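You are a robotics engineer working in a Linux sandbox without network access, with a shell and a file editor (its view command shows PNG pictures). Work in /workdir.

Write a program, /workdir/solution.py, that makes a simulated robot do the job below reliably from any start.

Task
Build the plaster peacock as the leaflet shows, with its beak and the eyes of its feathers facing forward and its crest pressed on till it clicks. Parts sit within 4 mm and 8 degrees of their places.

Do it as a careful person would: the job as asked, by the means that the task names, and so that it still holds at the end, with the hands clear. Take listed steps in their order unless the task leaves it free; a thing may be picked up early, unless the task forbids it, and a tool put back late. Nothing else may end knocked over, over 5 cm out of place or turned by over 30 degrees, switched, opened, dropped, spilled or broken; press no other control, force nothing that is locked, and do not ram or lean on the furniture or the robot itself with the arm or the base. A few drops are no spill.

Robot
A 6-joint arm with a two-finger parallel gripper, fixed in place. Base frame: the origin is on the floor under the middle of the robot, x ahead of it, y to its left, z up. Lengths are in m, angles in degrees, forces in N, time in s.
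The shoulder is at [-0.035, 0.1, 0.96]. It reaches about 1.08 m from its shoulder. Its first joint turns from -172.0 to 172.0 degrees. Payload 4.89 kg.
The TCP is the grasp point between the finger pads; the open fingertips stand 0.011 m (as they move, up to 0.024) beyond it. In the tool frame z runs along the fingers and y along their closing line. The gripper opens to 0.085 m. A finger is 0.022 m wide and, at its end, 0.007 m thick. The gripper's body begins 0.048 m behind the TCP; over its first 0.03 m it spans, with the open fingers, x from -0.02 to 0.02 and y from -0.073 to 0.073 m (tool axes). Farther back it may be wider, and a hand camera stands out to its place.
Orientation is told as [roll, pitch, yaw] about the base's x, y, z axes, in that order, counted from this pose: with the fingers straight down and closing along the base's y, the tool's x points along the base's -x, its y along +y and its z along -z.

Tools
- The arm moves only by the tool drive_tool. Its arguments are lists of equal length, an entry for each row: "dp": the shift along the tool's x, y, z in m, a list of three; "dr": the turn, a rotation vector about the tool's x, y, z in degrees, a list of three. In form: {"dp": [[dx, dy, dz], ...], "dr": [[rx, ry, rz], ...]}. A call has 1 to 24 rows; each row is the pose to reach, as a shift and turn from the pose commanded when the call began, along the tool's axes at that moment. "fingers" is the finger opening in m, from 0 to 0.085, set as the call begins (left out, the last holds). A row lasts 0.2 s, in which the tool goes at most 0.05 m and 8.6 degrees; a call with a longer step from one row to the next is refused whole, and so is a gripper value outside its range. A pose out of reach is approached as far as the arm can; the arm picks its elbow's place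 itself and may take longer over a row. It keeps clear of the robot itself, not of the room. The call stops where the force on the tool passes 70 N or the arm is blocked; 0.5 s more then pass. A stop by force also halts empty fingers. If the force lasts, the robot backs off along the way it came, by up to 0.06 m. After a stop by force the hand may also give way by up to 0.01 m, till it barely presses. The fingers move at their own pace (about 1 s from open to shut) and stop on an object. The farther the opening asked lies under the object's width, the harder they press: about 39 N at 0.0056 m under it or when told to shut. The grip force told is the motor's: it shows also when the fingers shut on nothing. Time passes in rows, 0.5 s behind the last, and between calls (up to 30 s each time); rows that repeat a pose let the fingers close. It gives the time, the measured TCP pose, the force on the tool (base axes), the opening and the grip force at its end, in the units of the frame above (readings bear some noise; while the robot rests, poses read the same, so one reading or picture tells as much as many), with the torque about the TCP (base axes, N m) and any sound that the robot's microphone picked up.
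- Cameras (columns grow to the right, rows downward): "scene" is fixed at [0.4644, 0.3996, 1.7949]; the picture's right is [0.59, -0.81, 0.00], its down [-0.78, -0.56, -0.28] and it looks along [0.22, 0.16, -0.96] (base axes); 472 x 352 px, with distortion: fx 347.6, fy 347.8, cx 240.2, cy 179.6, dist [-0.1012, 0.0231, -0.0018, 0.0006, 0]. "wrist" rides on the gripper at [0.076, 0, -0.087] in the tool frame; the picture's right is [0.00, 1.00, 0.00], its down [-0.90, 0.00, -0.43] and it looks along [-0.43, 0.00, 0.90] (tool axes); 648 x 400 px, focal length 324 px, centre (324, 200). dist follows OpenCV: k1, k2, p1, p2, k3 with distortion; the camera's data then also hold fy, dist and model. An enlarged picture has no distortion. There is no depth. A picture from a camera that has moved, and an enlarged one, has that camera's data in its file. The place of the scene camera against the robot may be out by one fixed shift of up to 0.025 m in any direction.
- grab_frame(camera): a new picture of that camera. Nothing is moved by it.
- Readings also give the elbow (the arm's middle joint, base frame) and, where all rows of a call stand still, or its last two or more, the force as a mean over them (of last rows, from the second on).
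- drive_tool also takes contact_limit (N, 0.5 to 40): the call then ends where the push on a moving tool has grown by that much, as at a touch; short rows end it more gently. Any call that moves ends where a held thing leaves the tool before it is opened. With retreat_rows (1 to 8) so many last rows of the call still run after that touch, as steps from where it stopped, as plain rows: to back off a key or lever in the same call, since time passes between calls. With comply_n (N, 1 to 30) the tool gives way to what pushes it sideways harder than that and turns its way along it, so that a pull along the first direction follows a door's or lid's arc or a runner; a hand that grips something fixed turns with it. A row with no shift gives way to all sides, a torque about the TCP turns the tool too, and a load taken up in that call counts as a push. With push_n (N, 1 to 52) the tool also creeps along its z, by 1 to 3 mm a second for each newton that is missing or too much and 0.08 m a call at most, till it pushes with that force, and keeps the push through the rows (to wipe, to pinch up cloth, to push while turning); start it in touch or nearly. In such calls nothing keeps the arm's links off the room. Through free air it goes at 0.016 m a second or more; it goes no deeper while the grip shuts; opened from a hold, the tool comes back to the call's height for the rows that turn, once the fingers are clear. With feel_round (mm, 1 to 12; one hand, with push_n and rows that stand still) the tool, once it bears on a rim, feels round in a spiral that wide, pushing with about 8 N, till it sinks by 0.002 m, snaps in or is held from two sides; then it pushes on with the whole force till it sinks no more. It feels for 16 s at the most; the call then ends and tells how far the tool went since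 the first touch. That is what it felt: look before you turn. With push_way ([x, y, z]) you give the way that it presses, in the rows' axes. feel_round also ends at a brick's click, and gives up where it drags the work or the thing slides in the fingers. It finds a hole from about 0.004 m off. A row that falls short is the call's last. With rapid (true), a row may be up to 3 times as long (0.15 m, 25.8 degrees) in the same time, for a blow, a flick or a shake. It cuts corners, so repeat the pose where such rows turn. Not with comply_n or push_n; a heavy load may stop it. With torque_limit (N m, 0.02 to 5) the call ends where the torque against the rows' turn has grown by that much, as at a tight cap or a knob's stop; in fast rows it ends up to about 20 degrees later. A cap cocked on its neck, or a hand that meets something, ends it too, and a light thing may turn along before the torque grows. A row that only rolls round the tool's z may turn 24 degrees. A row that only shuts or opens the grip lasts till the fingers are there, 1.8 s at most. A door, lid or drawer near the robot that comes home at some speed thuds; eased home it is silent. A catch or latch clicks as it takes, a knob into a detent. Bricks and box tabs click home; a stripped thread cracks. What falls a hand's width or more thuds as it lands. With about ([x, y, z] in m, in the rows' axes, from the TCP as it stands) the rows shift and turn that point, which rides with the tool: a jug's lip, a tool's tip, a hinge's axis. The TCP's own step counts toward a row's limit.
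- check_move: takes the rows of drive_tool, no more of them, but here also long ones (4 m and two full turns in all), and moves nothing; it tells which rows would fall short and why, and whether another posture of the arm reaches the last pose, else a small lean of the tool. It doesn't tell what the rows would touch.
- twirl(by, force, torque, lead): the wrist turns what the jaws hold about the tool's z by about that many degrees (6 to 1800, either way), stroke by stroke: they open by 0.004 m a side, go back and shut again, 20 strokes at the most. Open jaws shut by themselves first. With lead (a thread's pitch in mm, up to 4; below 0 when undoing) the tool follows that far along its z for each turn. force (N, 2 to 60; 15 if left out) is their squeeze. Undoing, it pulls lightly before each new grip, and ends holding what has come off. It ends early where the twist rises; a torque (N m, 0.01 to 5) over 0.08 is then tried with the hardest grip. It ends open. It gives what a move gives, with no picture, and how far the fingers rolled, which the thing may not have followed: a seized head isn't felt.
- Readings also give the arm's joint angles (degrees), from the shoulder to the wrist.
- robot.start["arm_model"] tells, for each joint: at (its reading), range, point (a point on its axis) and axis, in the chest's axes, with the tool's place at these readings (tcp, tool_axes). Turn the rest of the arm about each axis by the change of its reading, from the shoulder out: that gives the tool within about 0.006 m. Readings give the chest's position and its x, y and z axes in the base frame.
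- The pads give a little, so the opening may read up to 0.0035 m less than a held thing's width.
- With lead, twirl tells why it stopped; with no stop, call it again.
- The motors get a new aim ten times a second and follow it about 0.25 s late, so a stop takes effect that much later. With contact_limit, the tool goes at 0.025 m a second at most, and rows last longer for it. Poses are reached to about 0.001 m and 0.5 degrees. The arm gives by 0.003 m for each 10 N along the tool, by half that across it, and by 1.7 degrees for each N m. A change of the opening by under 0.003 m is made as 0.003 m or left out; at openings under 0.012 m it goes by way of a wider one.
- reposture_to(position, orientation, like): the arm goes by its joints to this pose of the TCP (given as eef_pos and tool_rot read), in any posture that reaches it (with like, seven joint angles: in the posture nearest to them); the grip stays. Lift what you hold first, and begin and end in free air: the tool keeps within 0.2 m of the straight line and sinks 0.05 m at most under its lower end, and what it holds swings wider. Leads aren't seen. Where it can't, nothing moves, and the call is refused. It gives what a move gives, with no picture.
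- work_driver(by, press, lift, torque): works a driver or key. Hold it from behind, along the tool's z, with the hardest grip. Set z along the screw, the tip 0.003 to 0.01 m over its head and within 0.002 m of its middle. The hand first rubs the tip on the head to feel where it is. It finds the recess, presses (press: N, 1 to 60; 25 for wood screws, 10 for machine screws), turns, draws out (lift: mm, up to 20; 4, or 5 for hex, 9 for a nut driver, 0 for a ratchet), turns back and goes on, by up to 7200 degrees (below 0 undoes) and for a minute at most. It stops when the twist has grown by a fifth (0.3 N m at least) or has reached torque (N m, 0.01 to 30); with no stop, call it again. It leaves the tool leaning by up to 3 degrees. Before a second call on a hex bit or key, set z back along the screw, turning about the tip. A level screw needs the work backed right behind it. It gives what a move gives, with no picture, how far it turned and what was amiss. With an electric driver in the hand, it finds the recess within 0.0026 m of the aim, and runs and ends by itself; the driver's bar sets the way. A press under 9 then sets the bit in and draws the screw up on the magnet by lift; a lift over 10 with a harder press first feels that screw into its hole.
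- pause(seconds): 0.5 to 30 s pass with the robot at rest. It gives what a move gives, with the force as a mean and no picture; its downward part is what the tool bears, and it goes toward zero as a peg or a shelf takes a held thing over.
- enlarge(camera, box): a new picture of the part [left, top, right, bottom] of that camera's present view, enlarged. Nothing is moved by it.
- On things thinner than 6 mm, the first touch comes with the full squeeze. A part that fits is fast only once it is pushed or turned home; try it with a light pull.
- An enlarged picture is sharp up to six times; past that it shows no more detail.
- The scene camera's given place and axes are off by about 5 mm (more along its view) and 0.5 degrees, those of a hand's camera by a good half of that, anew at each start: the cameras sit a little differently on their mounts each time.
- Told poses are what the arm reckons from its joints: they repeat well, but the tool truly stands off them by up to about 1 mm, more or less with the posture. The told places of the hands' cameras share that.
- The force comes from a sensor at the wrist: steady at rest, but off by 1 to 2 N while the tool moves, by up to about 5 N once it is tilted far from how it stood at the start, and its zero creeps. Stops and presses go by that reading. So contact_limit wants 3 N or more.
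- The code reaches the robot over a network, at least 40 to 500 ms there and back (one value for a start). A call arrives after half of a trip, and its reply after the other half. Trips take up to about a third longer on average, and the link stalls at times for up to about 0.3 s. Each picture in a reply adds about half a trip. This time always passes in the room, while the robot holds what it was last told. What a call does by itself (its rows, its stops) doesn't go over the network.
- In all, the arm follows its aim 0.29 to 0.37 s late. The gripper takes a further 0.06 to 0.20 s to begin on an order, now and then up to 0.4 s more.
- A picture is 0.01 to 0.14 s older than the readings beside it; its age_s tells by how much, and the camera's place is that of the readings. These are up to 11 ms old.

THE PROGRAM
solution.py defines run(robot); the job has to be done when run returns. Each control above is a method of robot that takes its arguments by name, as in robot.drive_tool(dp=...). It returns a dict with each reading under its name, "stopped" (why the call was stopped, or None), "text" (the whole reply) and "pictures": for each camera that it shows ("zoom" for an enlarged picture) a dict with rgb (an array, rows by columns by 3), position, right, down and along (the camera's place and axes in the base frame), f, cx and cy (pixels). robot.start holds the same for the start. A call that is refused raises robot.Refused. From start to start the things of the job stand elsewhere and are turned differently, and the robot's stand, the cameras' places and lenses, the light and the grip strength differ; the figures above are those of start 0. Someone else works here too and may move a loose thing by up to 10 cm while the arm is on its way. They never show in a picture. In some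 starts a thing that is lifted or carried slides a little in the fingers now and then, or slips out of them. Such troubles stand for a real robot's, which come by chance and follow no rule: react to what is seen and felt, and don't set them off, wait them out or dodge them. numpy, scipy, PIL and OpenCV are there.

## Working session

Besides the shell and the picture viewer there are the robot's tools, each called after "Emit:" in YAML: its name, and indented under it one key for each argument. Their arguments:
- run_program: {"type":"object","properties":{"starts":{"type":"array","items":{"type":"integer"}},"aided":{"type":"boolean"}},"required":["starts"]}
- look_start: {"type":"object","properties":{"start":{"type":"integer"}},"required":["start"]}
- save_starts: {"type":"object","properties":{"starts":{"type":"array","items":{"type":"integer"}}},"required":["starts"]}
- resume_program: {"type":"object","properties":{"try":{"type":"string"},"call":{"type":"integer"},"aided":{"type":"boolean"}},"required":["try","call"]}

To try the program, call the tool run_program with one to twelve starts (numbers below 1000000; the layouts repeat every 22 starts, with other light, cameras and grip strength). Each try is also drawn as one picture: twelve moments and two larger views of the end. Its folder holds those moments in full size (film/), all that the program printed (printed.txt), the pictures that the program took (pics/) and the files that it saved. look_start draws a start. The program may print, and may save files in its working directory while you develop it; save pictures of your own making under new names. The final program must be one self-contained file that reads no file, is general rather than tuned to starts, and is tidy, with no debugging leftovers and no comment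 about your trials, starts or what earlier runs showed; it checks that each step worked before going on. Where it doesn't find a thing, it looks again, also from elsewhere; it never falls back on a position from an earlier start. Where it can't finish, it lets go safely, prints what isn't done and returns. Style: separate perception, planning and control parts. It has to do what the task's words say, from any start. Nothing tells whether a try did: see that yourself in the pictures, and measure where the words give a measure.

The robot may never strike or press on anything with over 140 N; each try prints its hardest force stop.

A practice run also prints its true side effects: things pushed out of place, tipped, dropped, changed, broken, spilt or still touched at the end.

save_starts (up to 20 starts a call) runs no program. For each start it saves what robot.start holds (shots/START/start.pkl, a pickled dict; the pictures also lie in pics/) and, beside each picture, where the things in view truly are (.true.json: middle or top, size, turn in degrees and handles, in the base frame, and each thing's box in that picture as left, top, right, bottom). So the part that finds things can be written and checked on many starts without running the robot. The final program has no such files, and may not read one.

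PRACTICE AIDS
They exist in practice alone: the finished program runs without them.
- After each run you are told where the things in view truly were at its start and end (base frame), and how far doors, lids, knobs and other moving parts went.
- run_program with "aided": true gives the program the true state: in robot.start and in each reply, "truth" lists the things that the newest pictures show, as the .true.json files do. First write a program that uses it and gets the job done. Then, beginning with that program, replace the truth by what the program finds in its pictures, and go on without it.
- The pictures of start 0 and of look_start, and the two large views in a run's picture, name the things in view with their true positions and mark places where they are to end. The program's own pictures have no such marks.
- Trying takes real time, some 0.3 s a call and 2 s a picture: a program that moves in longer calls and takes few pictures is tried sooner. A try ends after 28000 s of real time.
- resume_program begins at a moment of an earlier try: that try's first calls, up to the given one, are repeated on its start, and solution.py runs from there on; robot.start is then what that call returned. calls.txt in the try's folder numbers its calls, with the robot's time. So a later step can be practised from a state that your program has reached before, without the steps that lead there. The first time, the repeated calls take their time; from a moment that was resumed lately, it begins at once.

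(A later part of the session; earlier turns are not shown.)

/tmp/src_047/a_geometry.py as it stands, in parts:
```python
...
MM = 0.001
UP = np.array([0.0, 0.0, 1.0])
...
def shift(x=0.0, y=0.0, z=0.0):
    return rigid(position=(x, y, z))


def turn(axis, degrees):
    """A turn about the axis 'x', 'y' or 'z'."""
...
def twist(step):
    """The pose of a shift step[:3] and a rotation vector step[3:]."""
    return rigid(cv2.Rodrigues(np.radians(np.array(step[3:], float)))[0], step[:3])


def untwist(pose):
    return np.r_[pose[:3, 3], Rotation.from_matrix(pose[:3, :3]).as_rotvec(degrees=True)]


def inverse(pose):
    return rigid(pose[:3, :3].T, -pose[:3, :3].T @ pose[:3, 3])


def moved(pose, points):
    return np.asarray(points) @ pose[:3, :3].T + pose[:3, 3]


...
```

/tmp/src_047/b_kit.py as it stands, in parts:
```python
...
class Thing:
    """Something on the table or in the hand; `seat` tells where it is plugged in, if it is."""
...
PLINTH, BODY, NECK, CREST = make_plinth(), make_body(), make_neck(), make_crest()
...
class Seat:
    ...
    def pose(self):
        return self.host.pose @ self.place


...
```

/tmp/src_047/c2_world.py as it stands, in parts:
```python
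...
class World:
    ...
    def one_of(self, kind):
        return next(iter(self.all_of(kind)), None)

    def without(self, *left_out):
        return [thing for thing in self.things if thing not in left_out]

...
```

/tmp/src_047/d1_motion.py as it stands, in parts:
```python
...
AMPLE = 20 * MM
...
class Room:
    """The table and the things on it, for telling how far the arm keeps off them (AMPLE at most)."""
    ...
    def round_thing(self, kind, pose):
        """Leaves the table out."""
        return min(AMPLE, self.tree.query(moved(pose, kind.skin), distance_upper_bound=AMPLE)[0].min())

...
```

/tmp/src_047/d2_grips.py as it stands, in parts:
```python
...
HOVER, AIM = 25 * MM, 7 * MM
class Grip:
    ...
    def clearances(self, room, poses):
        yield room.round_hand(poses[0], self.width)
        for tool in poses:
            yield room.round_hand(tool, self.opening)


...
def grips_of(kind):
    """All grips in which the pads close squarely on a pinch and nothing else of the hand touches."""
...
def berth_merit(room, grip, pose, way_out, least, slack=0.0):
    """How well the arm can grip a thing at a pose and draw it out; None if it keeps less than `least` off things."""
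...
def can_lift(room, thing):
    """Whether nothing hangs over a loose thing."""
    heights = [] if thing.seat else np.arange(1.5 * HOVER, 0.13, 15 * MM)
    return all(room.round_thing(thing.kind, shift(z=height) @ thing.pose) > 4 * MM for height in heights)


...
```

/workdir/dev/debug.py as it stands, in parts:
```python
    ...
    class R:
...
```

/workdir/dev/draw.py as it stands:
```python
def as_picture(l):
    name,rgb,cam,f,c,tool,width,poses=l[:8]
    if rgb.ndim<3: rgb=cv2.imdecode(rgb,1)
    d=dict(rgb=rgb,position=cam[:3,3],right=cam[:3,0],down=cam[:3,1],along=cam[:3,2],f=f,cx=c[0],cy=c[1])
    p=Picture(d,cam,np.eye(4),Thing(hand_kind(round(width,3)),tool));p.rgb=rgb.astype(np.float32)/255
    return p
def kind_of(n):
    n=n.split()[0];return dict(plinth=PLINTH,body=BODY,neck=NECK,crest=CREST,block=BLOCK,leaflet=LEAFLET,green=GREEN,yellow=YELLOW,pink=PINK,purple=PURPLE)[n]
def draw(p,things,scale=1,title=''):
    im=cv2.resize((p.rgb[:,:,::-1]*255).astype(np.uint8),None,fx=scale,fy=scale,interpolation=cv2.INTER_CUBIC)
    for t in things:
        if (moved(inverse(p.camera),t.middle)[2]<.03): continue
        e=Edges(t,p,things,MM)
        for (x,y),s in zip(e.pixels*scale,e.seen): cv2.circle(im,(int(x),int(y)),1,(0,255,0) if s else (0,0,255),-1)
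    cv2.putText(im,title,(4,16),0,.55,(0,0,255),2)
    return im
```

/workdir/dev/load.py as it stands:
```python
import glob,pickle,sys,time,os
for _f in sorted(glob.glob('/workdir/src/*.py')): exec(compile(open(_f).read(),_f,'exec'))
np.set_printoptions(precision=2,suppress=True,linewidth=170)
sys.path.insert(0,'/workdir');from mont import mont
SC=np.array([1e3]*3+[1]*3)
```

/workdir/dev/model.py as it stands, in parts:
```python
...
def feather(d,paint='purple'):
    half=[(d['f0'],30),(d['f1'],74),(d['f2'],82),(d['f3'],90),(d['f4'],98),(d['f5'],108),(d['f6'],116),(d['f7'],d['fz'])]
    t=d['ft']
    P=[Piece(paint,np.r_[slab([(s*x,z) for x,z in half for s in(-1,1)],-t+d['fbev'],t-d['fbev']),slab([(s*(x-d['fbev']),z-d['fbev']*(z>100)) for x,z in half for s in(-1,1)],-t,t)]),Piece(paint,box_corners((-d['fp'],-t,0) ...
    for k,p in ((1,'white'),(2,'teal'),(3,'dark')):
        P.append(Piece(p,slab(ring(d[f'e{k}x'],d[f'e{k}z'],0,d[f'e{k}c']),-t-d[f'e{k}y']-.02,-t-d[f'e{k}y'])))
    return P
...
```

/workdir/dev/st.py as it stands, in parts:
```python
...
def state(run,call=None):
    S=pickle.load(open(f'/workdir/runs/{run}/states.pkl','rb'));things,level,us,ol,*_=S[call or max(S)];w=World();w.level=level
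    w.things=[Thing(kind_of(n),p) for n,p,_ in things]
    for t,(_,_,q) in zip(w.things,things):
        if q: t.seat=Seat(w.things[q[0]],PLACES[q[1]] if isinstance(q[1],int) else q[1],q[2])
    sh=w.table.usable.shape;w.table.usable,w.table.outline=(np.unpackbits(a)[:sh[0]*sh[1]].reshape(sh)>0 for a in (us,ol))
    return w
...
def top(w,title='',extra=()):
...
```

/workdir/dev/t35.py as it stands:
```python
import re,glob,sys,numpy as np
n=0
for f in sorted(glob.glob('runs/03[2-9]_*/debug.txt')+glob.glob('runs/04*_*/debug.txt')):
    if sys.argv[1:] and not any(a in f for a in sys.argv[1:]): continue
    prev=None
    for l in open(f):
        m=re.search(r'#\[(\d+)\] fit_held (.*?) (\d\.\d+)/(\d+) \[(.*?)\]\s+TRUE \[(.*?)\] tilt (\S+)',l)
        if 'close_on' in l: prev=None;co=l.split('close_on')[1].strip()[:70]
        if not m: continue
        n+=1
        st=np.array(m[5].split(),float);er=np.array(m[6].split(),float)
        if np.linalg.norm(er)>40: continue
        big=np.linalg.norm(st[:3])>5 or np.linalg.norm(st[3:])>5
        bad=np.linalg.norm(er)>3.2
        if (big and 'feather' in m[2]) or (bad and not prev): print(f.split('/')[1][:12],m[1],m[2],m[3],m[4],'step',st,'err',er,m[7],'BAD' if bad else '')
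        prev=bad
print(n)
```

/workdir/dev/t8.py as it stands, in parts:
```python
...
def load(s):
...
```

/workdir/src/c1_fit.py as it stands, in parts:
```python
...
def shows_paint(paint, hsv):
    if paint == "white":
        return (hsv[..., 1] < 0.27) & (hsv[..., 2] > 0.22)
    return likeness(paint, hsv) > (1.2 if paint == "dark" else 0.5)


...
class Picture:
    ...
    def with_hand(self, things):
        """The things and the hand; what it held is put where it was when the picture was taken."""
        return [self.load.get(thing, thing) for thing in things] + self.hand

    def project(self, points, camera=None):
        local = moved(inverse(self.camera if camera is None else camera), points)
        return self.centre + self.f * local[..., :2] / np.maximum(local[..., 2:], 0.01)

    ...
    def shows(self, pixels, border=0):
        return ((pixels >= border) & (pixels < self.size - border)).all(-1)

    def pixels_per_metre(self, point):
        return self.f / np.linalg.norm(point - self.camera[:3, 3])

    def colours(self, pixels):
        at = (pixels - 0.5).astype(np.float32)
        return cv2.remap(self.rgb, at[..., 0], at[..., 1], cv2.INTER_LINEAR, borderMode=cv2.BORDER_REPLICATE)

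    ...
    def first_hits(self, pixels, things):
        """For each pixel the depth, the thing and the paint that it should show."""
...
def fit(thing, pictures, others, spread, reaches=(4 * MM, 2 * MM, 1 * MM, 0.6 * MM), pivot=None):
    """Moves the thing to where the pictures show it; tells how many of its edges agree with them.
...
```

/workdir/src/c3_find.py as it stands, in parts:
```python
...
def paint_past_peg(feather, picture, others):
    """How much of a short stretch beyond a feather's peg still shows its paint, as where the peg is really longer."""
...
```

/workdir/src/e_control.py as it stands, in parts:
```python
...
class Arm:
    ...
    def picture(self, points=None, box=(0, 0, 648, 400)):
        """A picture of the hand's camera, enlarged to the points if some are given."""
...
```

View /workdir/m0.png

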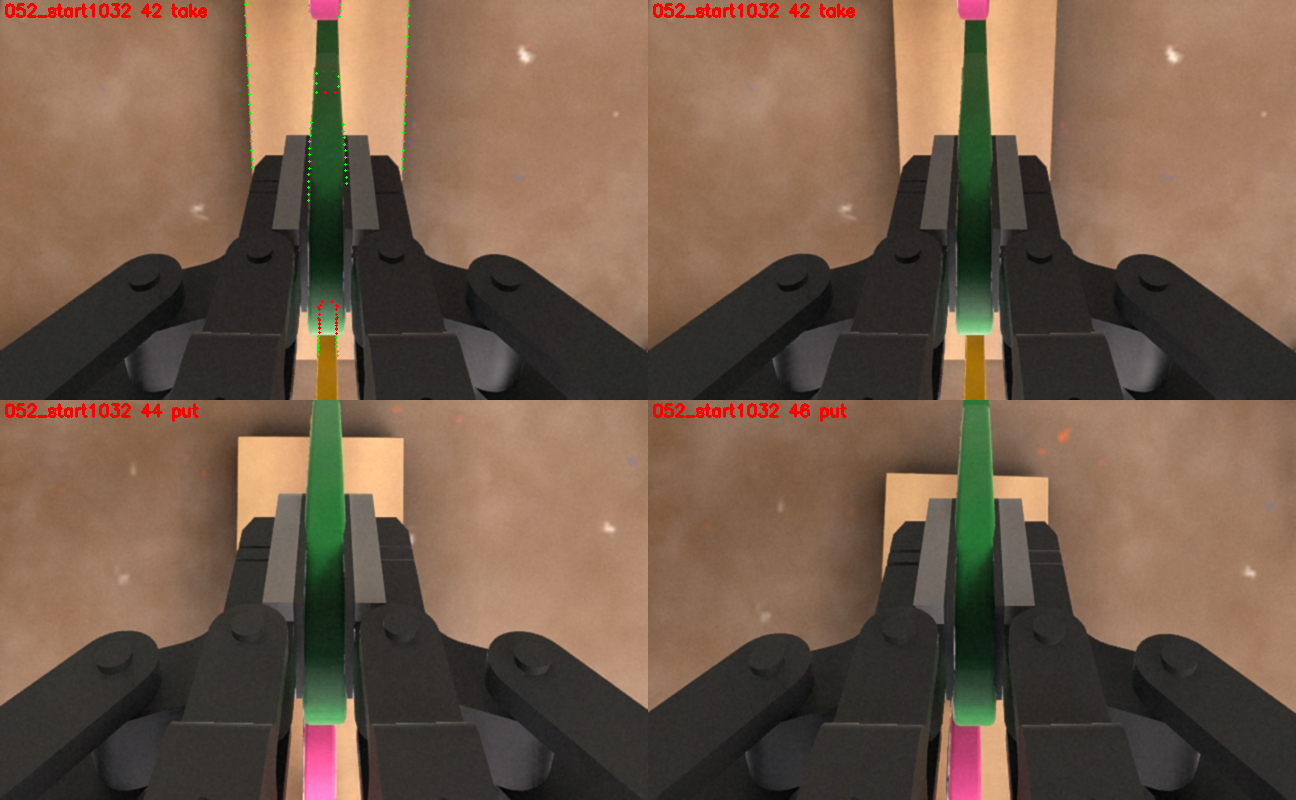

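```bash
cd /workdir && export OMP_NUM_THREADS=1; cat > dev/t40.py <<'EOF'
exec(open('/workdir/dev/load.py').read());exec(open('/workdir/dev/draw.py').read())
log=pickle.load(open('runs/052_start1032/log.pkl','rb'));e=log[42];pic=as_picture(e)
things=[Thing(kind_of(n),p) for n,p in e[7]];t=things[0]
p0=t.pose@inverse(twist(np.array([30,-2.2,-13.7,-1,-17.1,-.4])/SC))
pivot=e[5]
print(untwist(inverse(p0)@pivot)*SC)
for sl in (0,6,12):
  for sw in (0,-5,5,-10,10,-17,17,-25,25):
    t.pose=pivot@turn('y',sw)@shift(z=sl*MM)@inverse(pivot)@p0
    m=fit(t,[pic],things,np.array([2*MM,.5*MM,1.5*MM,1,3,1]),np.array([6,3,1.5,.8,.6])*MM,pivot)
    pp=paint_past_peg(t,pic,things);tip=(m.at_foot>=2)-1.6*pp
    print(sl,sw,m,'%.2f'%pp,'score %.2f'%(m.share*(1+.55*tip)-(.1*bool(sl or sw)+sl/150+abs(sw)/100)),untwist(inverse(p0)@t.pose)*SC,pic.project(t.pose[:3,3]))
EOF
python dev/t40.py; python dev/t35.py 04 052 03 | tail -50
```

```text
[   0.12   -0.34   93.98   -0.01 -169.96   -0.01]
0 0 Match(found=np.int64(13), expected=np.int64(67), at_foot=np.int64(0)) 1.00 score 0.02 [-0.04  0.09  0.    0.09  0.02  0.4 ] [329.3   99.51]
0 -5 Match(found=np.int64(11), expected=np.int64(62), at_foot=np.int64(0)) 1.00 score -0.13 [ 8.13  1.11  0.36  0.56 -4.99  0.93] [331.75 119.13]
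0 5 Match(found=np.int64(15), expected=np.int64(76), at_foot=np.int64(0)) 1.00 score -0.13 [-8.18 -0.77  0.38 -0.34  5.    0.07] [327.2   80.09]
0 -10 Match(found=np.int64(5), expected=np.int64(54), at_foot=np.int64(0)) 1.00 score -0.19 [16.31  0.02  1.41  0.03 -9.99  0.36] [328.98 139.04]
0 10 Match(found=np.int64(28), expected=np.int64(82), at_foot=np.int64(0)) 1.00 score -0.16 [-16.32  -0.72   1.46  -0.3   10.    -0.03] [327.34  60.61]
0 -17 Match(found=np.int64(5), expected=np.int64(52), at_foot=np.int64(0)) 1.00 score -0.26 [ 27.48   0.37   4.07   0.21 -17.     0.36] [329.72 167.19]
0 17 Match(found=np.int64(34), expected=np.int64(84), at_foot=np.int64(0)) 0.00 score 0.13 [-27.49  -0.7    4.15  -0.31  17.    -0.1 ] [327.43  33.42]
0 -25 Match(found=np.int64(3), expected=np.int64(52), at_foot=np.int64(0)) 1.00 score -0.34 [ 39.78  -1.15   8.78  -0.62 -25.02   0.13] [325.84 200.16]
0 25 Match(found=np.int64(15), expected=np.int64(86), at_foot=np.int64(0)) 0.00 score -0.18 [-39.7   -0.62   8.86  -0.27  25.    -0.01] [327.64   2.39]
6 0 Match(found=np.int64(14), expected=np.int64(64), at_foot=np.int64(0)) 1.00 score -0.11 [-1.18 -1.84 -5.84 -0.79  0.   -0.96] [324.64  92.55]
6 -5 Match(found=np.int64(8), expected=np.int64(57), at_foot=np.int64(0)) 1.00 score -0.17 [ 7.51 -2.57 -5.52 -1.12 -5.   -0.95] [322.84 112.87]
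6 5 Match(found=np.int64(14), expected=np.int64(69), at_foot=np.int64(0)) 1.00 score -0.17 [-9.79 -0.91 -5.4  -0.37  5.   -0.4 ] [326.96  72.47]
6 -10 Match(found=np.int64(10), expected=np.int64(51), at_foot=np.int64(0)) 1.00 score -0.22 [ 16.25  -1.71  -4.54  -0.72 -10.    -0.54] [324.87 133.54]
6 10 Match(found=np.int64(25), expected=np.int64(78), at_foot=np.int64(0)) 1.00 score -0.20 [-18.41  -0.82  -4.17  -0.33  10.    -0.35] [327.21  52.27]
6 -17 Match(found=np.int64(7), expected=np.int64(50), at_foot=np.int64(0)) 1.00 score -0.29 [ 28.19  -0.75  -1.87  -0.26 -17.    -0.29] [327.08 162.66]
6 17 Match(found=np.int64(24), expected=np.int64(80), at_foot=np.int64(0)) 0.00 score -0.01 [-30.22  -0.74  -1.19  -0.31  17.    -0.27] [327.44  23.96]
6 -25 Match(found=np.int64(7), expected=np.int64(48), at_foot=np.int64(0)) 1.00 score -0.37 [ 41.25  -1.16   2.97  -0.46 -25.    -0.23] [325.94 196.54]
6 25 Match(found=np.int64(4), expected=np.int64(79), at_foot=np.int64(0)) 0.00 score -0.34 [-43.17  -0.65   3.96  -0.3   25.    -0.37] [327.66  -8.62]
12 0 Match(found=np.int64(13), expected=np.int64(50), at_foot=np.int64(0)) 1.00 score -0.15 [ -2.11  -1.9  -11.78  -0.84  -0.01  -0.66] [324.67  86.35]
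12 -5 Match(found=np.int64(15), expected=np.int64(48), at_foot=np.int64(0)) 1.00 score -0.19 [  7.14   0.92 -11.6    0.5   -5.     0.75] [331.28 107.41]
12 5 Match(found=np.int64(14), expected=np.int64(55), at_foot=np.int64(0)) 1.00 score -0.20 [-11.31  -0.79 -11.21  -0.31   5.    -0.22] [327.35  65.41]
12 -10 Match(found=np.int64(13), expected=np.int64(39), at_foot=np.int64(0)) 1.00 score -0.24 [ 16.3   -0.93 -10.58  -0.36 -10.    -0.18] [326.88 128.51]
12 10 Match(found=np.int64(24), expected=np.int64(65), at_foot=np.int64(0)) 0.89 score -0.20 [-20.43  -0.78  -9.81  -0.3   10.    -0.1 ] [327.41  44.45]
12 -17 Match(found=np.int64(11), expected=np.int64(37), at_foot=np.int64(0)) 1.00 score -0.31 [ 28.92  -1.22  -7.82  -0.5  -17.    -0.15] [326.08 158.43]
12 17 Match(found=np.int64(17), expected=np.int64(66), at_foot=np.int64(0)) 0.00 score -0.09 [-32.93  -0.71  -6.54  -0.28  17.    -0.1 ] [327.61  14.97]
12 -25 Match(found=np.int64(10), expected=np.int64(36), at_foot=np.int64(0)) 0.00 score -0.15 [ 42.85   0.41  -2.85   0.29 -25.01   0.07] [329.75 193.35]
12 25 Match(found=np.int64(4), expected=np.int64(68), at_foot=np.int64(0)) 0.00 score -0.37 [-46.6   -0.69  -0.96  -0.3   25.    -0.22] [327.65 -19.1 ]
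035_start239 142 yellow feather 0.99 76 step [-0.  -0.5 -0.2 -0.2 -0.   0. ] err [-0.3 -1.6 -2.8] 0/0.2 BAD
035_start240 63 green feather 0.65 15 step [ 0.   0.1  0.6  0.1 -0.  -0. ] err [-0.6 -4.4  0.3] 95/89.4 BAD
035_start240 74 green feather 0.95 86 step [-2.3 -0.6 -0.3 -0.2  1.1 -0.6] err [ 2.1  0.1 -5.4] 1/1.0 BAD
035_start245 57 green feather 0.91 223 step [ 0.2 13.2 -0.4  7.6 -0.1  0.1] err [-0.7  1.   0.1] 8/7.6 
035_start245 161 yellow feather 0.90 84 step [ 1.5 -0.2 -0.   0.1 -0.8  0.7] err [-1.6  0.7 -4.5] 1/0.6 BAD
035_start245 171 yellow feather 0.98 82 step [ 1.  -0.1  0.   0.  -0.5  0.1] err [ 2.1  0.4 -3.9] 41/39.6 BAD
035_start245 187 pink feather 0.91 70 step [-1.  -0.2 -0.   0.2  0.6  0.1] err [ 0.5 -0.4 -5. ] 1/0.9 BAD
036_start255 107 purple feather 0.93 44 step [10.9  0.9  0.7  0.3 -6.5  1. ] err [-3.7 -0.8  0.2] 0/6.7 BAD
036_start255 109 purple feather 0.90 49 step [-10.7  -0.5   0.5  -0.3   6.3   0.1] err [ 0.2 -0.7  0. ] 7/6.2 
036_start255 119 body 0.90 134 step [-0.3 -0.4  0.  -0.7  0.  -0.3] err [ 0.6  2.9 -1.5] 0/0.2 BAD
036_start258 55 yellow feather 0.88 83 step [ 1.5 -0.1 -0.  -0.1 -0.8 -0.1] err [-1.5 -1.  -5.2] 39/41.0 BAD
036_start258 72 pink feather 0.93 82 step [-1.6 -0.1 -0.  -0.1  0.8  0.1] err [ 0.9 -0.9 -4.8] 20/20.8 BAD
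036_start258 82 pink feather 0.73 52 step [-4.1 -0.5  0.  -0.3  2.1  0.2] err [ 1.5 -1.5 -7.5] 19/18.2 BAD
036_start259 54 yellow feather 0.94 82 step [ 0.7 -0.2 -0.  -0.1 -0.3 -0.1] err [-1.6 -0.9 -3.5] 41/40.6 BAD
036_start259 88 purple feather 0.80 70 step [ 4.9 -0.1  0.  -0.1 -2.6  0. ] err [-2.7 -0.1 -5.1] 3/2.9 BAD
036_start259 98 body 0.84 138 step [ 0.   0.1 -0.1 -0.  -0.1 -0. ] err [-1.4  2.5 -1.6] 0/0.3 BAD
036_start262 44 green feather 0.84 116 step [ 4.3 -0.3  0.7 -0.2 -2.2  0.2] err [ 3.7  0.3 -3.3] 57/57.4 BAD
036_start262 50 yellow feather 0.91 86 step [ 2.5 -0.2 -0.1  0.4 -1.3  0.1] err [-0.5  0.7 -4.8] 0/1.2 BAD
036_start262 93 body 0.94 125 step [ 0.1  0.2  1.  -0.8  0.5 -0.3] err [ 0.1 -2.3 -3.2] 0/1.5 BAD
036_start262 100 body 0.96 138 step [-0.2 -1.3 -0.1 -0.7 -0.2  0.1] err [-0.   3.4 -1.9] 0/0.7 BAD
036_start262 115 neck 0.90 102 step [ 0.4  0.8  1.1  0.4 -1.9  0.2] err [ 2.6 -1.2 -2.5] 91/89.5 BAD
036_start262 123 neck 0.88 101 step [-0.1 -0.1  0.2  0.1  0.1  0. ] err [ 0.2  1.4 -3.1] 0/0.1 BAD
036_start263 34 green feather 0.67 49 step [  4.4  -0.4 -11.8  -0.1  -3.6   0.5] err [ 0.6  0.1 12.2] 0/3.8 BAD
036_start263 63 green feather 0.35 20 step [ 0.  45.6 12.3 28.4 -0.   0.1] err [  0.2 -17.4   4.1] 90/61.7 BAD
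036_start263 124 pink feather 0.56 75 step [-0.  -0.   0.  -0.   0.   0.1] err [0.2 0.3 9. ] 1/0.3 BAD
036_start267 82 body 0.92 130 step [-0.1 -1.5  0.2 -0.6  0.1 -0.5] err [-0.2  2.7 -1.9] 0/0.2 BAD
044_start263 35 green feather 0.88 58 step [16.7 -1.4  1.5 -0.6 -9.6 -0.7] err [-5.9  0.6  0.9] 0/9.7 BAD
044_start263 37 green feather 0.84 68 step [-16.    0.8   1.1   0.4   9.1   0.6] err [0.7 0.7 0.6] 9/8.7 
044_start286 76 purple feather 0.93 42 step [10.5  0.   0.6 -0.  -6.2  0.4] err [-2.3  0.6  0.4] 0/6.0 
044_start286 78 purple feather 0.91 46 step [-9.1 -0.   0.3 -0.   4.8  0.1] err [1.1 0.8 0.9] 5/4.3 
044_start287 99 body 0.85 134 step [-0.2 -0.   2.6  0.4 -0.1 -0.2] err [ 0.6 -0.2 -3.7] 0/0.1 BAD
044_start287 107 body 0.81 137 step [-0.4 -1.4  0.1 -0.8  0.2  0.2] err [ 0.8  2.9 -2.3] 0/0.7 BAD
044_start293 37 neck 0.86 111 step [-0.3 -0.7  1.1 -0.   0.9  0.1] err [ 0.3  2.4 -2.4] 1/0.7 BAD
044_start294 24 green feather 0.98 60 step [-0.  -0.3 -0.  -0.5 -0.   0.3] err [ 3.2 -0.2 -0.3] 0/0.8 BAD
044_start294 81 purple feather 0.79 48 step [-2.3  0.1 -5.9 -0.2  1.7 -0.4] err [-0.2 -0.7  5.2] 0/1.9 BAD
044_start295 29 green feather 0.87 89 step [ 1.   0.   0.1  0.  -0.5  0. ] err [ 1.9  0.1 -2.8] 60/59.6 BAD
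044_start295 66 yellow feather 0.95 79 step [ 2.2  0.1 -0.2 -0.2 -1.  -1.9] err [-1.8 -0.6 -3.6] 3/3.1 BAD
044_start295 92 purple feather 0.85 53 step [ 2.8 -0.3  0.  -0.2 -1.5 -0.2] err [ 0.5 -0.  -3.4] 0/1.2 BAD
044_start296 109 body 0.94 137 step [-0.2  0.3  0.2  0.   0.2 -0.6] err [ 0.1  2.8 -2.4] 0/0.1 BAD
044_start297 96 body 0.94 136 step [-0.1 -0.9 -0.1 -0.4  0.1  0.1] err [-0.2  3.3 -1.4] 0/0.3 BAD
044_start297 99 body 0.79 134 step [0.  0.1 0.1 0.3 0.1 0.1] err [ 0.3  2.8 -1.6] 0/0.3 BAD
046_start100 31 green feather 0.88 99 step [-2.5  0.1  0.2  0.1  1.3  0.1] err [-1.3  0.6 -3.5] 59/58.6 BAD
046_start100 70 pink feather 0.88 82 step [-1.8 -0.1 -0.  -0.1  0.9 -0. ] err [ 1.7  0.4 -3.6] 21/20.9 BAD
046_start100 94 body 0.94 135 step [-0.3 -0.4 -0.4  0.   0.4  0.2] err [ 0.4  2.8 -1.8] 0/0.3 BAD
046_start100 117 crest 0.84 143 step [-0.5 -0.3 -0.4 -2.4  0.8  0.2] err [0.7 2.6 2.4] 8/3.0 BAD
046_start100 54 yellow feather 0.89 81 step [-1.9 -0.3 -0.   0.1  1.  -0.2] err [ 0.4  0.4 -5.2] 0/1.1 BAD
046_start100 56 yellow feather 0.85 79 step [ 1.1  0.  -6.  -0.  -0.5  0.2] err [ 0.8  0.2 -4.5] 38/39.3 BAD
046_start100 87 yellow feather 0.70 88 step [  1.6   1.6 -17.5   0.9   1.1   0.8] err [  3.5   0.1 -10. ] 40/41.3 BAD
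046_start100 104 yellow feather 1.00 59 step [  5.9  -1.9 -11.5  -1.   -1.9  -0.1] err [-0.6  0.6  0.9] 2/2.1 
1667
```

```bash
cd /workdir && export OMP_NUM_THREADS=1; cat > dev/t41.py <<'EOF'
import re,glob,numpy as np
n=0;fs=[]
for f in sorted(glob.glob('runs/04*_*/debug.txt')+glob.glob('runs/05*_*/debug.txt')+glob.glob('runs/03[5-9]*_*/debug.txt')):
    L=open(f).read().split('\n');put=''
    for i,l in enumerate(L):
        if 'PUT' in l: put=l.split('PUT')[1]
        if 'nose 7 ' in l:
            n+=1;p=L[i-1]
            F=lambda s:np.array(re.search(r'F \[(.*?)\]',s)[1].split(),float)
            if 'nose 5 False' in p and 'nose 7 False' in l: print(f.split('/')[1],put,'|',p[12:130],'|',l[12:130])
print(n)
EOF
python dev/t41.py
```

```text
036_start263  green feather 1 |   nose 5 False off [ 0.   0.2 -5.9  0.1  0.  -0.2] F [-0.9  0.7  0.4] sq 18 |   nose 7 False off [-0.5  0.  -9.2  0.1  0.  -0.2] F [-0.9  0.7 -0.1] sq 18
052_start1032  green feather 1 |   nose 5 False off [ 1.1 -0.3 -6.   0.2 -0.1  0. ] F [-0.1  0.6 -0.1] sq 24 |   nose 7 False off [ 1.1 -0.3 -8.1  0.2 -0.1  0. ] F [0.6 0.8 0.1] sq 25
480
```

```bash
cd /workdir && export OMP_NUM_THREADS=1; cat > dev/t42.py <<'EOF'
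exec(open('/workdir/dev/load.py').read());exec(open('/workdir/dev/draw.py').read())
import re
def past(feather,picture,others):
    outline=picture.project(moved(feather.pose,feather.kind.points));mid=outline.mean(0)
    axis=np.linalg.svd(outline-mid,full_matrices=False)[2][0]
    end=picture.project(feather.pose[:3,3]);axis=axis*np.sign((end-mid)@axis)
    out=[]
    for onward in (axis,-axis):
        k=((outline-mid)@onward).argmax();scale=picture.pixels_per_metre(moved(feather.pose,feather.kind.points[k]))
        pixels=end+np.outer(((outline-end)@onward).max()+np.linspace(2,6,9)*MM*scale,onward)
        strange=picture.first_hits(pixels,picture.with_hand(others))[2]!=feather.kind.paint
        hsv=cv2.cvtColor(picture.colours(pixels[None]),cv2.COLOR_RGB2HSV)[0]
        out.append((shows_paint(feather.kind.paint,hsv)&strange&picture.shows(pixels)).mean())
    return out
n=0
for d in sorted(glob.glob('runs/044_*')+glob.glob('runs/046_*')+glob.glob('runs/052_*')):
    if not os.path.exists(d+'/log.pkl'): continue
    log=pickle.load(open(d+'/log.pkl','rb'))
    for l in open(d+'/debug.txt'):
        m=re.search(r'#\[(\d+)\] fit_held (\w+ feather) (\d\.\d+)/(\d+) \[(.*?)\]\s+TRUE \[(.*?)\] tilt (\S+)',l)
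        if not m: continue
        e=log[int(m[1])];pic=as_picture(e);things=[Thing(kind_of(a),p) for a,p in e[7]]
        r=past(things[0],pic,things);o=paint_past_peg(things[0],pic,things);n+=1
        if max(r)>.1 or o>.1: print(d[5:],m[1],m[2],m[3],m[4],'err',m[6],m[7],np.round(r,2),round(o,2))
print(n)
EOF
python dev/t42.py
```

```text
044_start263 48 green feather 0.87 113 err 0.7 0.1 1.8 62/59.9 [0.   0.11] 0.0
044_start286 76 purple feather 0.93 42 err -2.3  0.6  0.4 0/6.0 [0.67 0.  ] 0.67
044_start287 32 green feather 0.74 70 err  0.8 -0.1 -1.1 60/59.7 [0. 1.] 0.0
044_start287 71 pink feather 0.93 83 err  0.5 -0.2 -0.2 0/1.1 [0.   0.22] 0.0
044_start287 73 pink feather 0.90 83 err 0.4 0.3 0.7 21/19.8 [0.   0.22] 0.0
044_start287 80 pink feather 0.95 78 err -0.8  0.5 -0.4 0/1.4 [0.   0.22] 0.0
044_start287 82 pink feather 0.99 84 err -1.2  0.7 -0.4 22/20.6 [0.   0.11] 0.0
044_start291 45 yellow feather 0.91 82 err -0.2  0.8 -2.1 0/0.6 [0.11 0.  ] 0.11
044_start292 49 yellow feather 0.99 81 err  0.   0.6 -0.4 0/0.3 [0.11 0.  ] 0.11
044_start294 81 purple feather 0.79 48 err -0.2 -0.7  5.2 0/1.9 [0.   0.89] 0.0
044_start294 83 purple feather 0.81 48 err -0.3 -0.7  4.6 1/0.4 [0.   0.89] 0.0
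044_start296 74 yellow feather 1.00 74 err -1.5  1.   0.2 0/0.3 [0.   0.22] 0.0
044_start296 76 yellow feather 0.86 83 err -0.2  0.1  0.5 41/39.6 [0.   0.11] 0.0
044_start297 28 green feather 0.87 67 err -0.4  0.3  0.3 0/0.4 [0.   0.44] 0.0
046_start1008 106 yellow feather 0.98 59 err -0.9  0.4  1.4 1/0.2 [0.22 0.  ] 0.22
046_start1008 145 pink feather 0.92 65 err -0.1  0.4 -0.4 19/19.1 [0.   0.56] 0.0
046_start1008 159 purple feather 0.96 45 err -0.3  0.2  0.3 2/2.3 [0.   0.11] 0.0
046_start1008 161 purple feather 0.93 55 err 0.1 0.2 0.3 1/0.3 [0.   0.11] 0.0
052_start1018 41 yellow feather 0.90 78 err -0.  -0.1  0.2 0/0.7 [0.22 0.  ] 0.11
052_start1021 55 yellow feather 0.90 68 err -0.2 -0.2 -0.3 1/0.1 [0.22 0.  ] 0.22
052_start1032 42 green feather 0.77 30 err -17.1   0.9  10.3 23/17.2 [1. 0.] 1.0
052_start1032 44 green feather 0.81 32 err -20.6   0.7  12.8 40/5.3 [1. 0.] 0.11
052_start1032 46 green feather 0.80 20 err -20.1   0.9  12.5 46/0.4 [1.   0.89] 0.0
052_start1032 252 pink feather 0.91 80 err  0.5  0.1 -0.8 0/0.1 [0.   0.11] 0.0
052_start301 28 green feather 0.88 64 err 0.8 0.5 0.4 0/0.8 [0.   0.67] 0.0
052_start301 59 yellow feather 0.95 78 err  1.9 -0.9  0.4 1/1.1 [0.   0.11] 0.0
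052_start301 61 yellow feather 0.97 78 err  0.3 -0.6 -0.2 40/38.4 [0.   0.22] 0.0
052_start301 69 pink feather 0.86 80 err -0.7 -0.2  0.4 21/20.0 [0.   0.11] 0.0
052_start301 83 purple feather 0.85 46 err  1.  -0.7 -0.7 0/1.3 [0.   0.11] 0.0
052_start306 60 yellow feather 0.95 77 err 0.8 0.4 0.  0/0.9 [0.   0.11] 0.0
052_start352 51 yellow feather 0.87 67 err  0.3  0.2 -0.  0/0.7 [0.11 0.  ] 0.0
052_start354 97 pink feather 0.82 67 err -0.1 -0.4 -0.2 20/20.1 [0.   0.44] 0.0
779
```

```bash
cd /workdir && export OMP_NUM_THREADS=1; cat > dev/t43.py <<'EOF'
exec(open('/workdir/dev/st.py').read())
w=state('052_start338');n=w.one_of(NECK)
print(n.pose[:3,:3],n.middle)
room=Room(w.without(n),w.level)
for b in w.without(n):
    d=Room([b],w.level).round_thing(NECK,n.pose)
    if d<AMPLE: print(b,d, moved(inverse(b.pose),[n.pose[:3,3],n.middle])*1e3,(inverse(b.pose)@n.pose)[:3,:3])
for extra in (22,12,7,5):
    res=[]
    for g0 in grips_of(NECK):
        g=copy.copy(g0);g.plan=g;g.opening=g.width+extra*MM
        if -n.pose[2,:3]@g.tool[:3,2]<.4: continue
        poses=g.poses(n.pose,UP*1.5*HOVER)
        c=min(g.clearances(room,poses));m=berth_merit(room,g,n.pose,UP*1.5*HOVER,MM)
        res.append((round(c*1e3,1),m,round(g.cost,1),round(g.width*1e3,1),(n.pose@g.tool)[2,:3].round(2).tolist(),(g.tool@g.touch)[:3,3].round(3).tolist()))
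    print(extra,*sorted(res,key=lambda r:-r[0])[:5],sep='\n  ')
print(can_lift(room,n))
cv2.imwrite('m0.png',cv2.resize(top(w,'338'),None,fx=2,fy=2))
EOF
python dev/t43.py; ls runs/052_start338/film; sed -n 100,130p runs/052_start1032/calls.txt | cut -c1-150
```

```text
[[-0.1  -0.61 -0.79]
 [-0.17 -0.77  0.62]
 [-0.98  0.19 -0.02]] [0.81 0.28 0.75]
block 0.005726087859329428 [[149.07 -62.37  10.96]
 [104.86 -56.45   8.7 ]] [[ 0.02 -0.   -1.  ]
 [-0.19 -0.98 -0.  ]
 [-0.98  0.19 -0.02]]
22
  (np.float64(0.0), None, 1.5, np.float64(22.6), [0.88, 0.0, -0.48], [0.0, -0.001, 0.031])
  (np.float64(0.0), None, 1.7, np.float64(22.6), [0.78, 0.0, -0.62], [0.0, -0.001, 0.031])
  (np.float64(0.0), None, 1.7, np.float64(19.4), [0.78, 0.0, -0.62], [-0.0, -0.003, 0.04])
  (np.float64(0.0), None, 1.8, np.float64(22.6), [-0.66, -0.0, -0.75], [0.0, -0.001, 0.031])
  (np.float64(0.0), None, 1.8, np.float64(21.4), [-0.66, -0.0, -0.75], [0.0, -0.002, 0.04])
12
  (np.float64(0.7), None, 3.6, np.float64(22.6), [0.75, -0.0, -0.66], [0.0, -0.001, 0.031])
  (np.float64(0.7), None, 3.6, np.float64(22.6), [0.85, -0.0, -0.52], [0.0, -0.001, 0.031])
  (np.float64(0.0), None, 1.5, np.float64(22.6), [0.88, 0.0, -0.48], [0.0, -0.001, 0.031])
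  (np.float64(0.0), None, 1.7, np.float64(22.6), [0.78, 0.0, -0.62], [0.0, -0.001, 0.031])
  (np.float64(0.0), None, 1.7, np.float64(19.4), [0.78, 0.0, -0.62], [-0.0, -0.003, 0.04])
7
  (np.float64(3.2), None, 3.6, np.float64(22.6), [0.85, -0.0, -0.52], [0.0, -0.001, 0.031])
  (np.float64(0.9), None, 3.6, np.float64(22.6), [0.75, -0.0, -0.66], [0.0, -0.001, 0.031])
  (np.float64(0.0), None, 1.5, np.float64(22.6), [0.88, 0.0, -0.48], [0.0, -0.001, 0.031])
  (np.float64(0.0), None, 1.7, np.float64(22.6), [0.78, 0.0, -0.62], [0.0, -0.001, 0.031])
  (np.float64(0.0), None, 1.7, np.float64(19.4), [0.78, 0.0, -0.62], [-0.0, -0.003, 0.04])
5
  (np.float64(3.6), None, 3.6, np.float64(22.6), [0.85, -0.0, -0.52], [0.0, -0.001, 0.031])
  (np.float64(0.9), None, 3.6, np.float64(22.6), [0.75, -0.0, -0.66], [0.0, -0.001, 0.031])
  (np.float64(0.0), None, 1.5, np.float64(22.6), [0.88, 0.0, -0.48], [0.0, -0.001, 0.031])
  (np.float64(0.0), None, 1.7, np.float64(22.6), [0.78, 0.0, -0.62], [0.0, -0.001, 0.031])
  (np.float64(0.0), None, 1.7, np.float64(19.4), [0.78, 0.0, -0.62], [-0.0, -0.003, 0.04])
True
00_0s.png
01_36s.png
02_76s.png
03_105s.png
04_134s.png
05_172s.png
06_226s.png
07_282s.png
08_356s.png
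09_445s.png
10_595s.png
11_727s.png
100 234.3 s drive_tool
101 236.5 s drive_tool
102 239.1 s drive_tool
103 241.4 s drive_tool
104 246.7 s drive_tool
105 251.7 s drive_tool
106 253.6 s drive_tool
107 254.0 s enlarge
108 256.7 s drive_tool
109 257.1 s enlarge
110 260.0 s drive_tool
111 265.4 s drive_tool
112 269.6 s drive_tool
113 269.9 s enlarge
114 270.5 s enlarge
115 272.0 s drive_tool
116 275.2 s drive_tool
117 276.5 s drive_tool
118 278.5 s drive_tool
119 281.4 s drive_tool
120 281.8 s enlarge
121 286.1 s drive_tool
122 290.7 s drive_tool
123 292.6 s drive_tool
124 293.0 s enlarge
125 293.5 s enlarge
126 297.2 s drive_tool
127 297.6 s enlarge
128 298.1 s enlarge
129 301.0 s drive_tool
130 301.4 s enlarge
```

```bash
cd /workdir && export OMP_NUM_THREADS=1; cat > dev/t40.py <<'EOF'
exec(open('/workdir/dev/load.py').read());exec(open('/workdir/dev/draw.py').read())
log=pickle.load(open('runs/052_start1032/log.pkl','rb'));e=log[42];pic0=as_picture(e)
things=[Thing(kind_of(n),p) for n,p in e[7]];t=things[0]
p0=t.pose@inverse(twist(np.array([30,-2.2,-13.7,-1,-17.1,-.4])/SC))
inhand=inverse(e[5])@p0
for k in (42,44,47):
  e=log[k];pic=as_picture(e);things=[Thing(kind_of(n),p) for n,p in e[7]];t=things[0];pivot=e[5];p0=pivot@inhand;R=[]
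  for sl,sw,lv in itertools.product((0,6,12,18),(10,17,25,33,-17,-25),(0,20)):
    at=pivot@shift(z=lv*MM)
    t.pose=at@shift(z=sl*MM)@turn('y',sw)@inverse(at)@p0
    m=fit(t,[pic],things,np.array([2*MM,.5*MM,1.5*MM,1,3,1]),np.array([6,3,1.5,.8,.6])*MM,pivot)
    pp=paint_past_peg(t,pic,things);tip=(m.at_foot>=2)-1.6*pp
    R.append((m.share*(1+.55*tip)-(.1*bool(sl or sw)+sl/150+abs(sw)/100),sl,sw,lv,tuple(map(int,m)),'%.2f'%pp,untwist(inverse(p0)@t.pose)*SC,pic.project(t.pose[:3,3])))
  print(k)
  for r in sorted(R,key=lambda r:-r[0])[:7]: print('  %.2f'%r[0],*r[1:])
EOF
python dev/t40.py
```

```text
42
  0.61 18 17 20 (49, 49, 0) 0.00 [-24.9   -0.86 -15.47  -0.35  16.96  -0.22] [327.34  31.19]
  0.55 12 25 20 (49, 50, 0) 0.00 [-33.8   -0.77  -6.27  -0.35  25.    -0.03] [327.44  12.87]
  0.51 18 25 20 (46, 47, 0) 0.00 [-34.78  -0.83 -12.21  -0.38  24.97   0.3 ] [327.4    8.41]
  0.49 12 33 20 (46, 46, 0) 0.00 [-43.1   -0.71  -1.65  -0.28  33.    -0.01] [327.59  -9.88]
  0.43 18 33 20 (40, 41, 0) 0.00 [-44.06  -0.69  -7.59  -0.29  32.97  -0.67] [327.75 -13.83]
  0.36 6 33 20 (50, 60, 0) 0.00 [-42.05  -0.74   4.25  -0.39  33.    -0.26] [327.41  -5.46]
  0.35 12 17 20 (44, 57, 0) 0.11 [-23.96  -0.81  -9.54  -0.32  17.    -0.3 ] [327.36  36.02]
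44
  0.56 18 17 20 (39, 41, 0) 0.00 [-24.96  -0.15 -15.47   0.13  17.01  -0.08] [327.96 -26.8 ]
  0.54 12 25 20 (36, 37, 0) 0.00 [-33.79  -0.2   -6.28   0.08  25.     0.37] [327.79 -47.81]
  0.53 18 25 20 (31, 31, 0) 0.00 [-34.82  -0.27 -12.2    0.02  25.     0.76] [327.68 -53.1 ]
  0.49 12 33 20 (31, 31, 0) 0.00 [-43.07  -0.01  -1.68   0.28  33.     0.7 ] [328.39 -74.05]
  0.45 18 10 20 (40, 52, 0) 0.00 [-15.94  -0.45 -17.19  -0.13   9.97   0.09] [327.07  -3.24]
  0.42 12 17 20 (34, 44, 0) 0.00 [-23.94  -0.28  -9.56  -0.    17.     0.59] [327.51 -21.01]
  0.41 18 33 20 (23, 24, 0) 0.00 [-44.1   -0.08  -7.59   0.21  33.     0.45] [328.26 -78.83]
47
  -0.07 18 10 0 (5, 17, 0) 0.00 [-19.74   0.83 -16.34   0.4   10.13   0.04] [338.44 -68.5 ]
  -0.07 18 10 20 (5, 17, 0) 0.00 [-16.28   0.65 -17.24   0.31  10.09   0.02] [337.74 -57.19]
  -0.08 12 10 0 (4, 20, 0) 0.00 [-19.1    1.4  -10.46   0.71  10.35   0.11] [340.51 -62.04]
  -0.08 12 10 20 (4, 19, 0) 0.00 [-15.76   1.65 -11.41   0.82  10.36   0.11] [341.33 -50.96]
  -0.09 18 17 20 (6, 20, 0) 0.00 [-24.71   0.06 -15.54   0.02  16.85  -0.08] [335.77 -85.43]
  -0.10 12 17 20 (5, 17, 0) 0.00 [-24.52   1.04  -9.59   0.52  17.27   0.05] [339.29 -80.92]
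  -0.11 6 17 20 (4, 19, 0) 0.00 [-24.13   1.48  -3.63   0.79  17.64   0.17] [340.98 -75.41]
```

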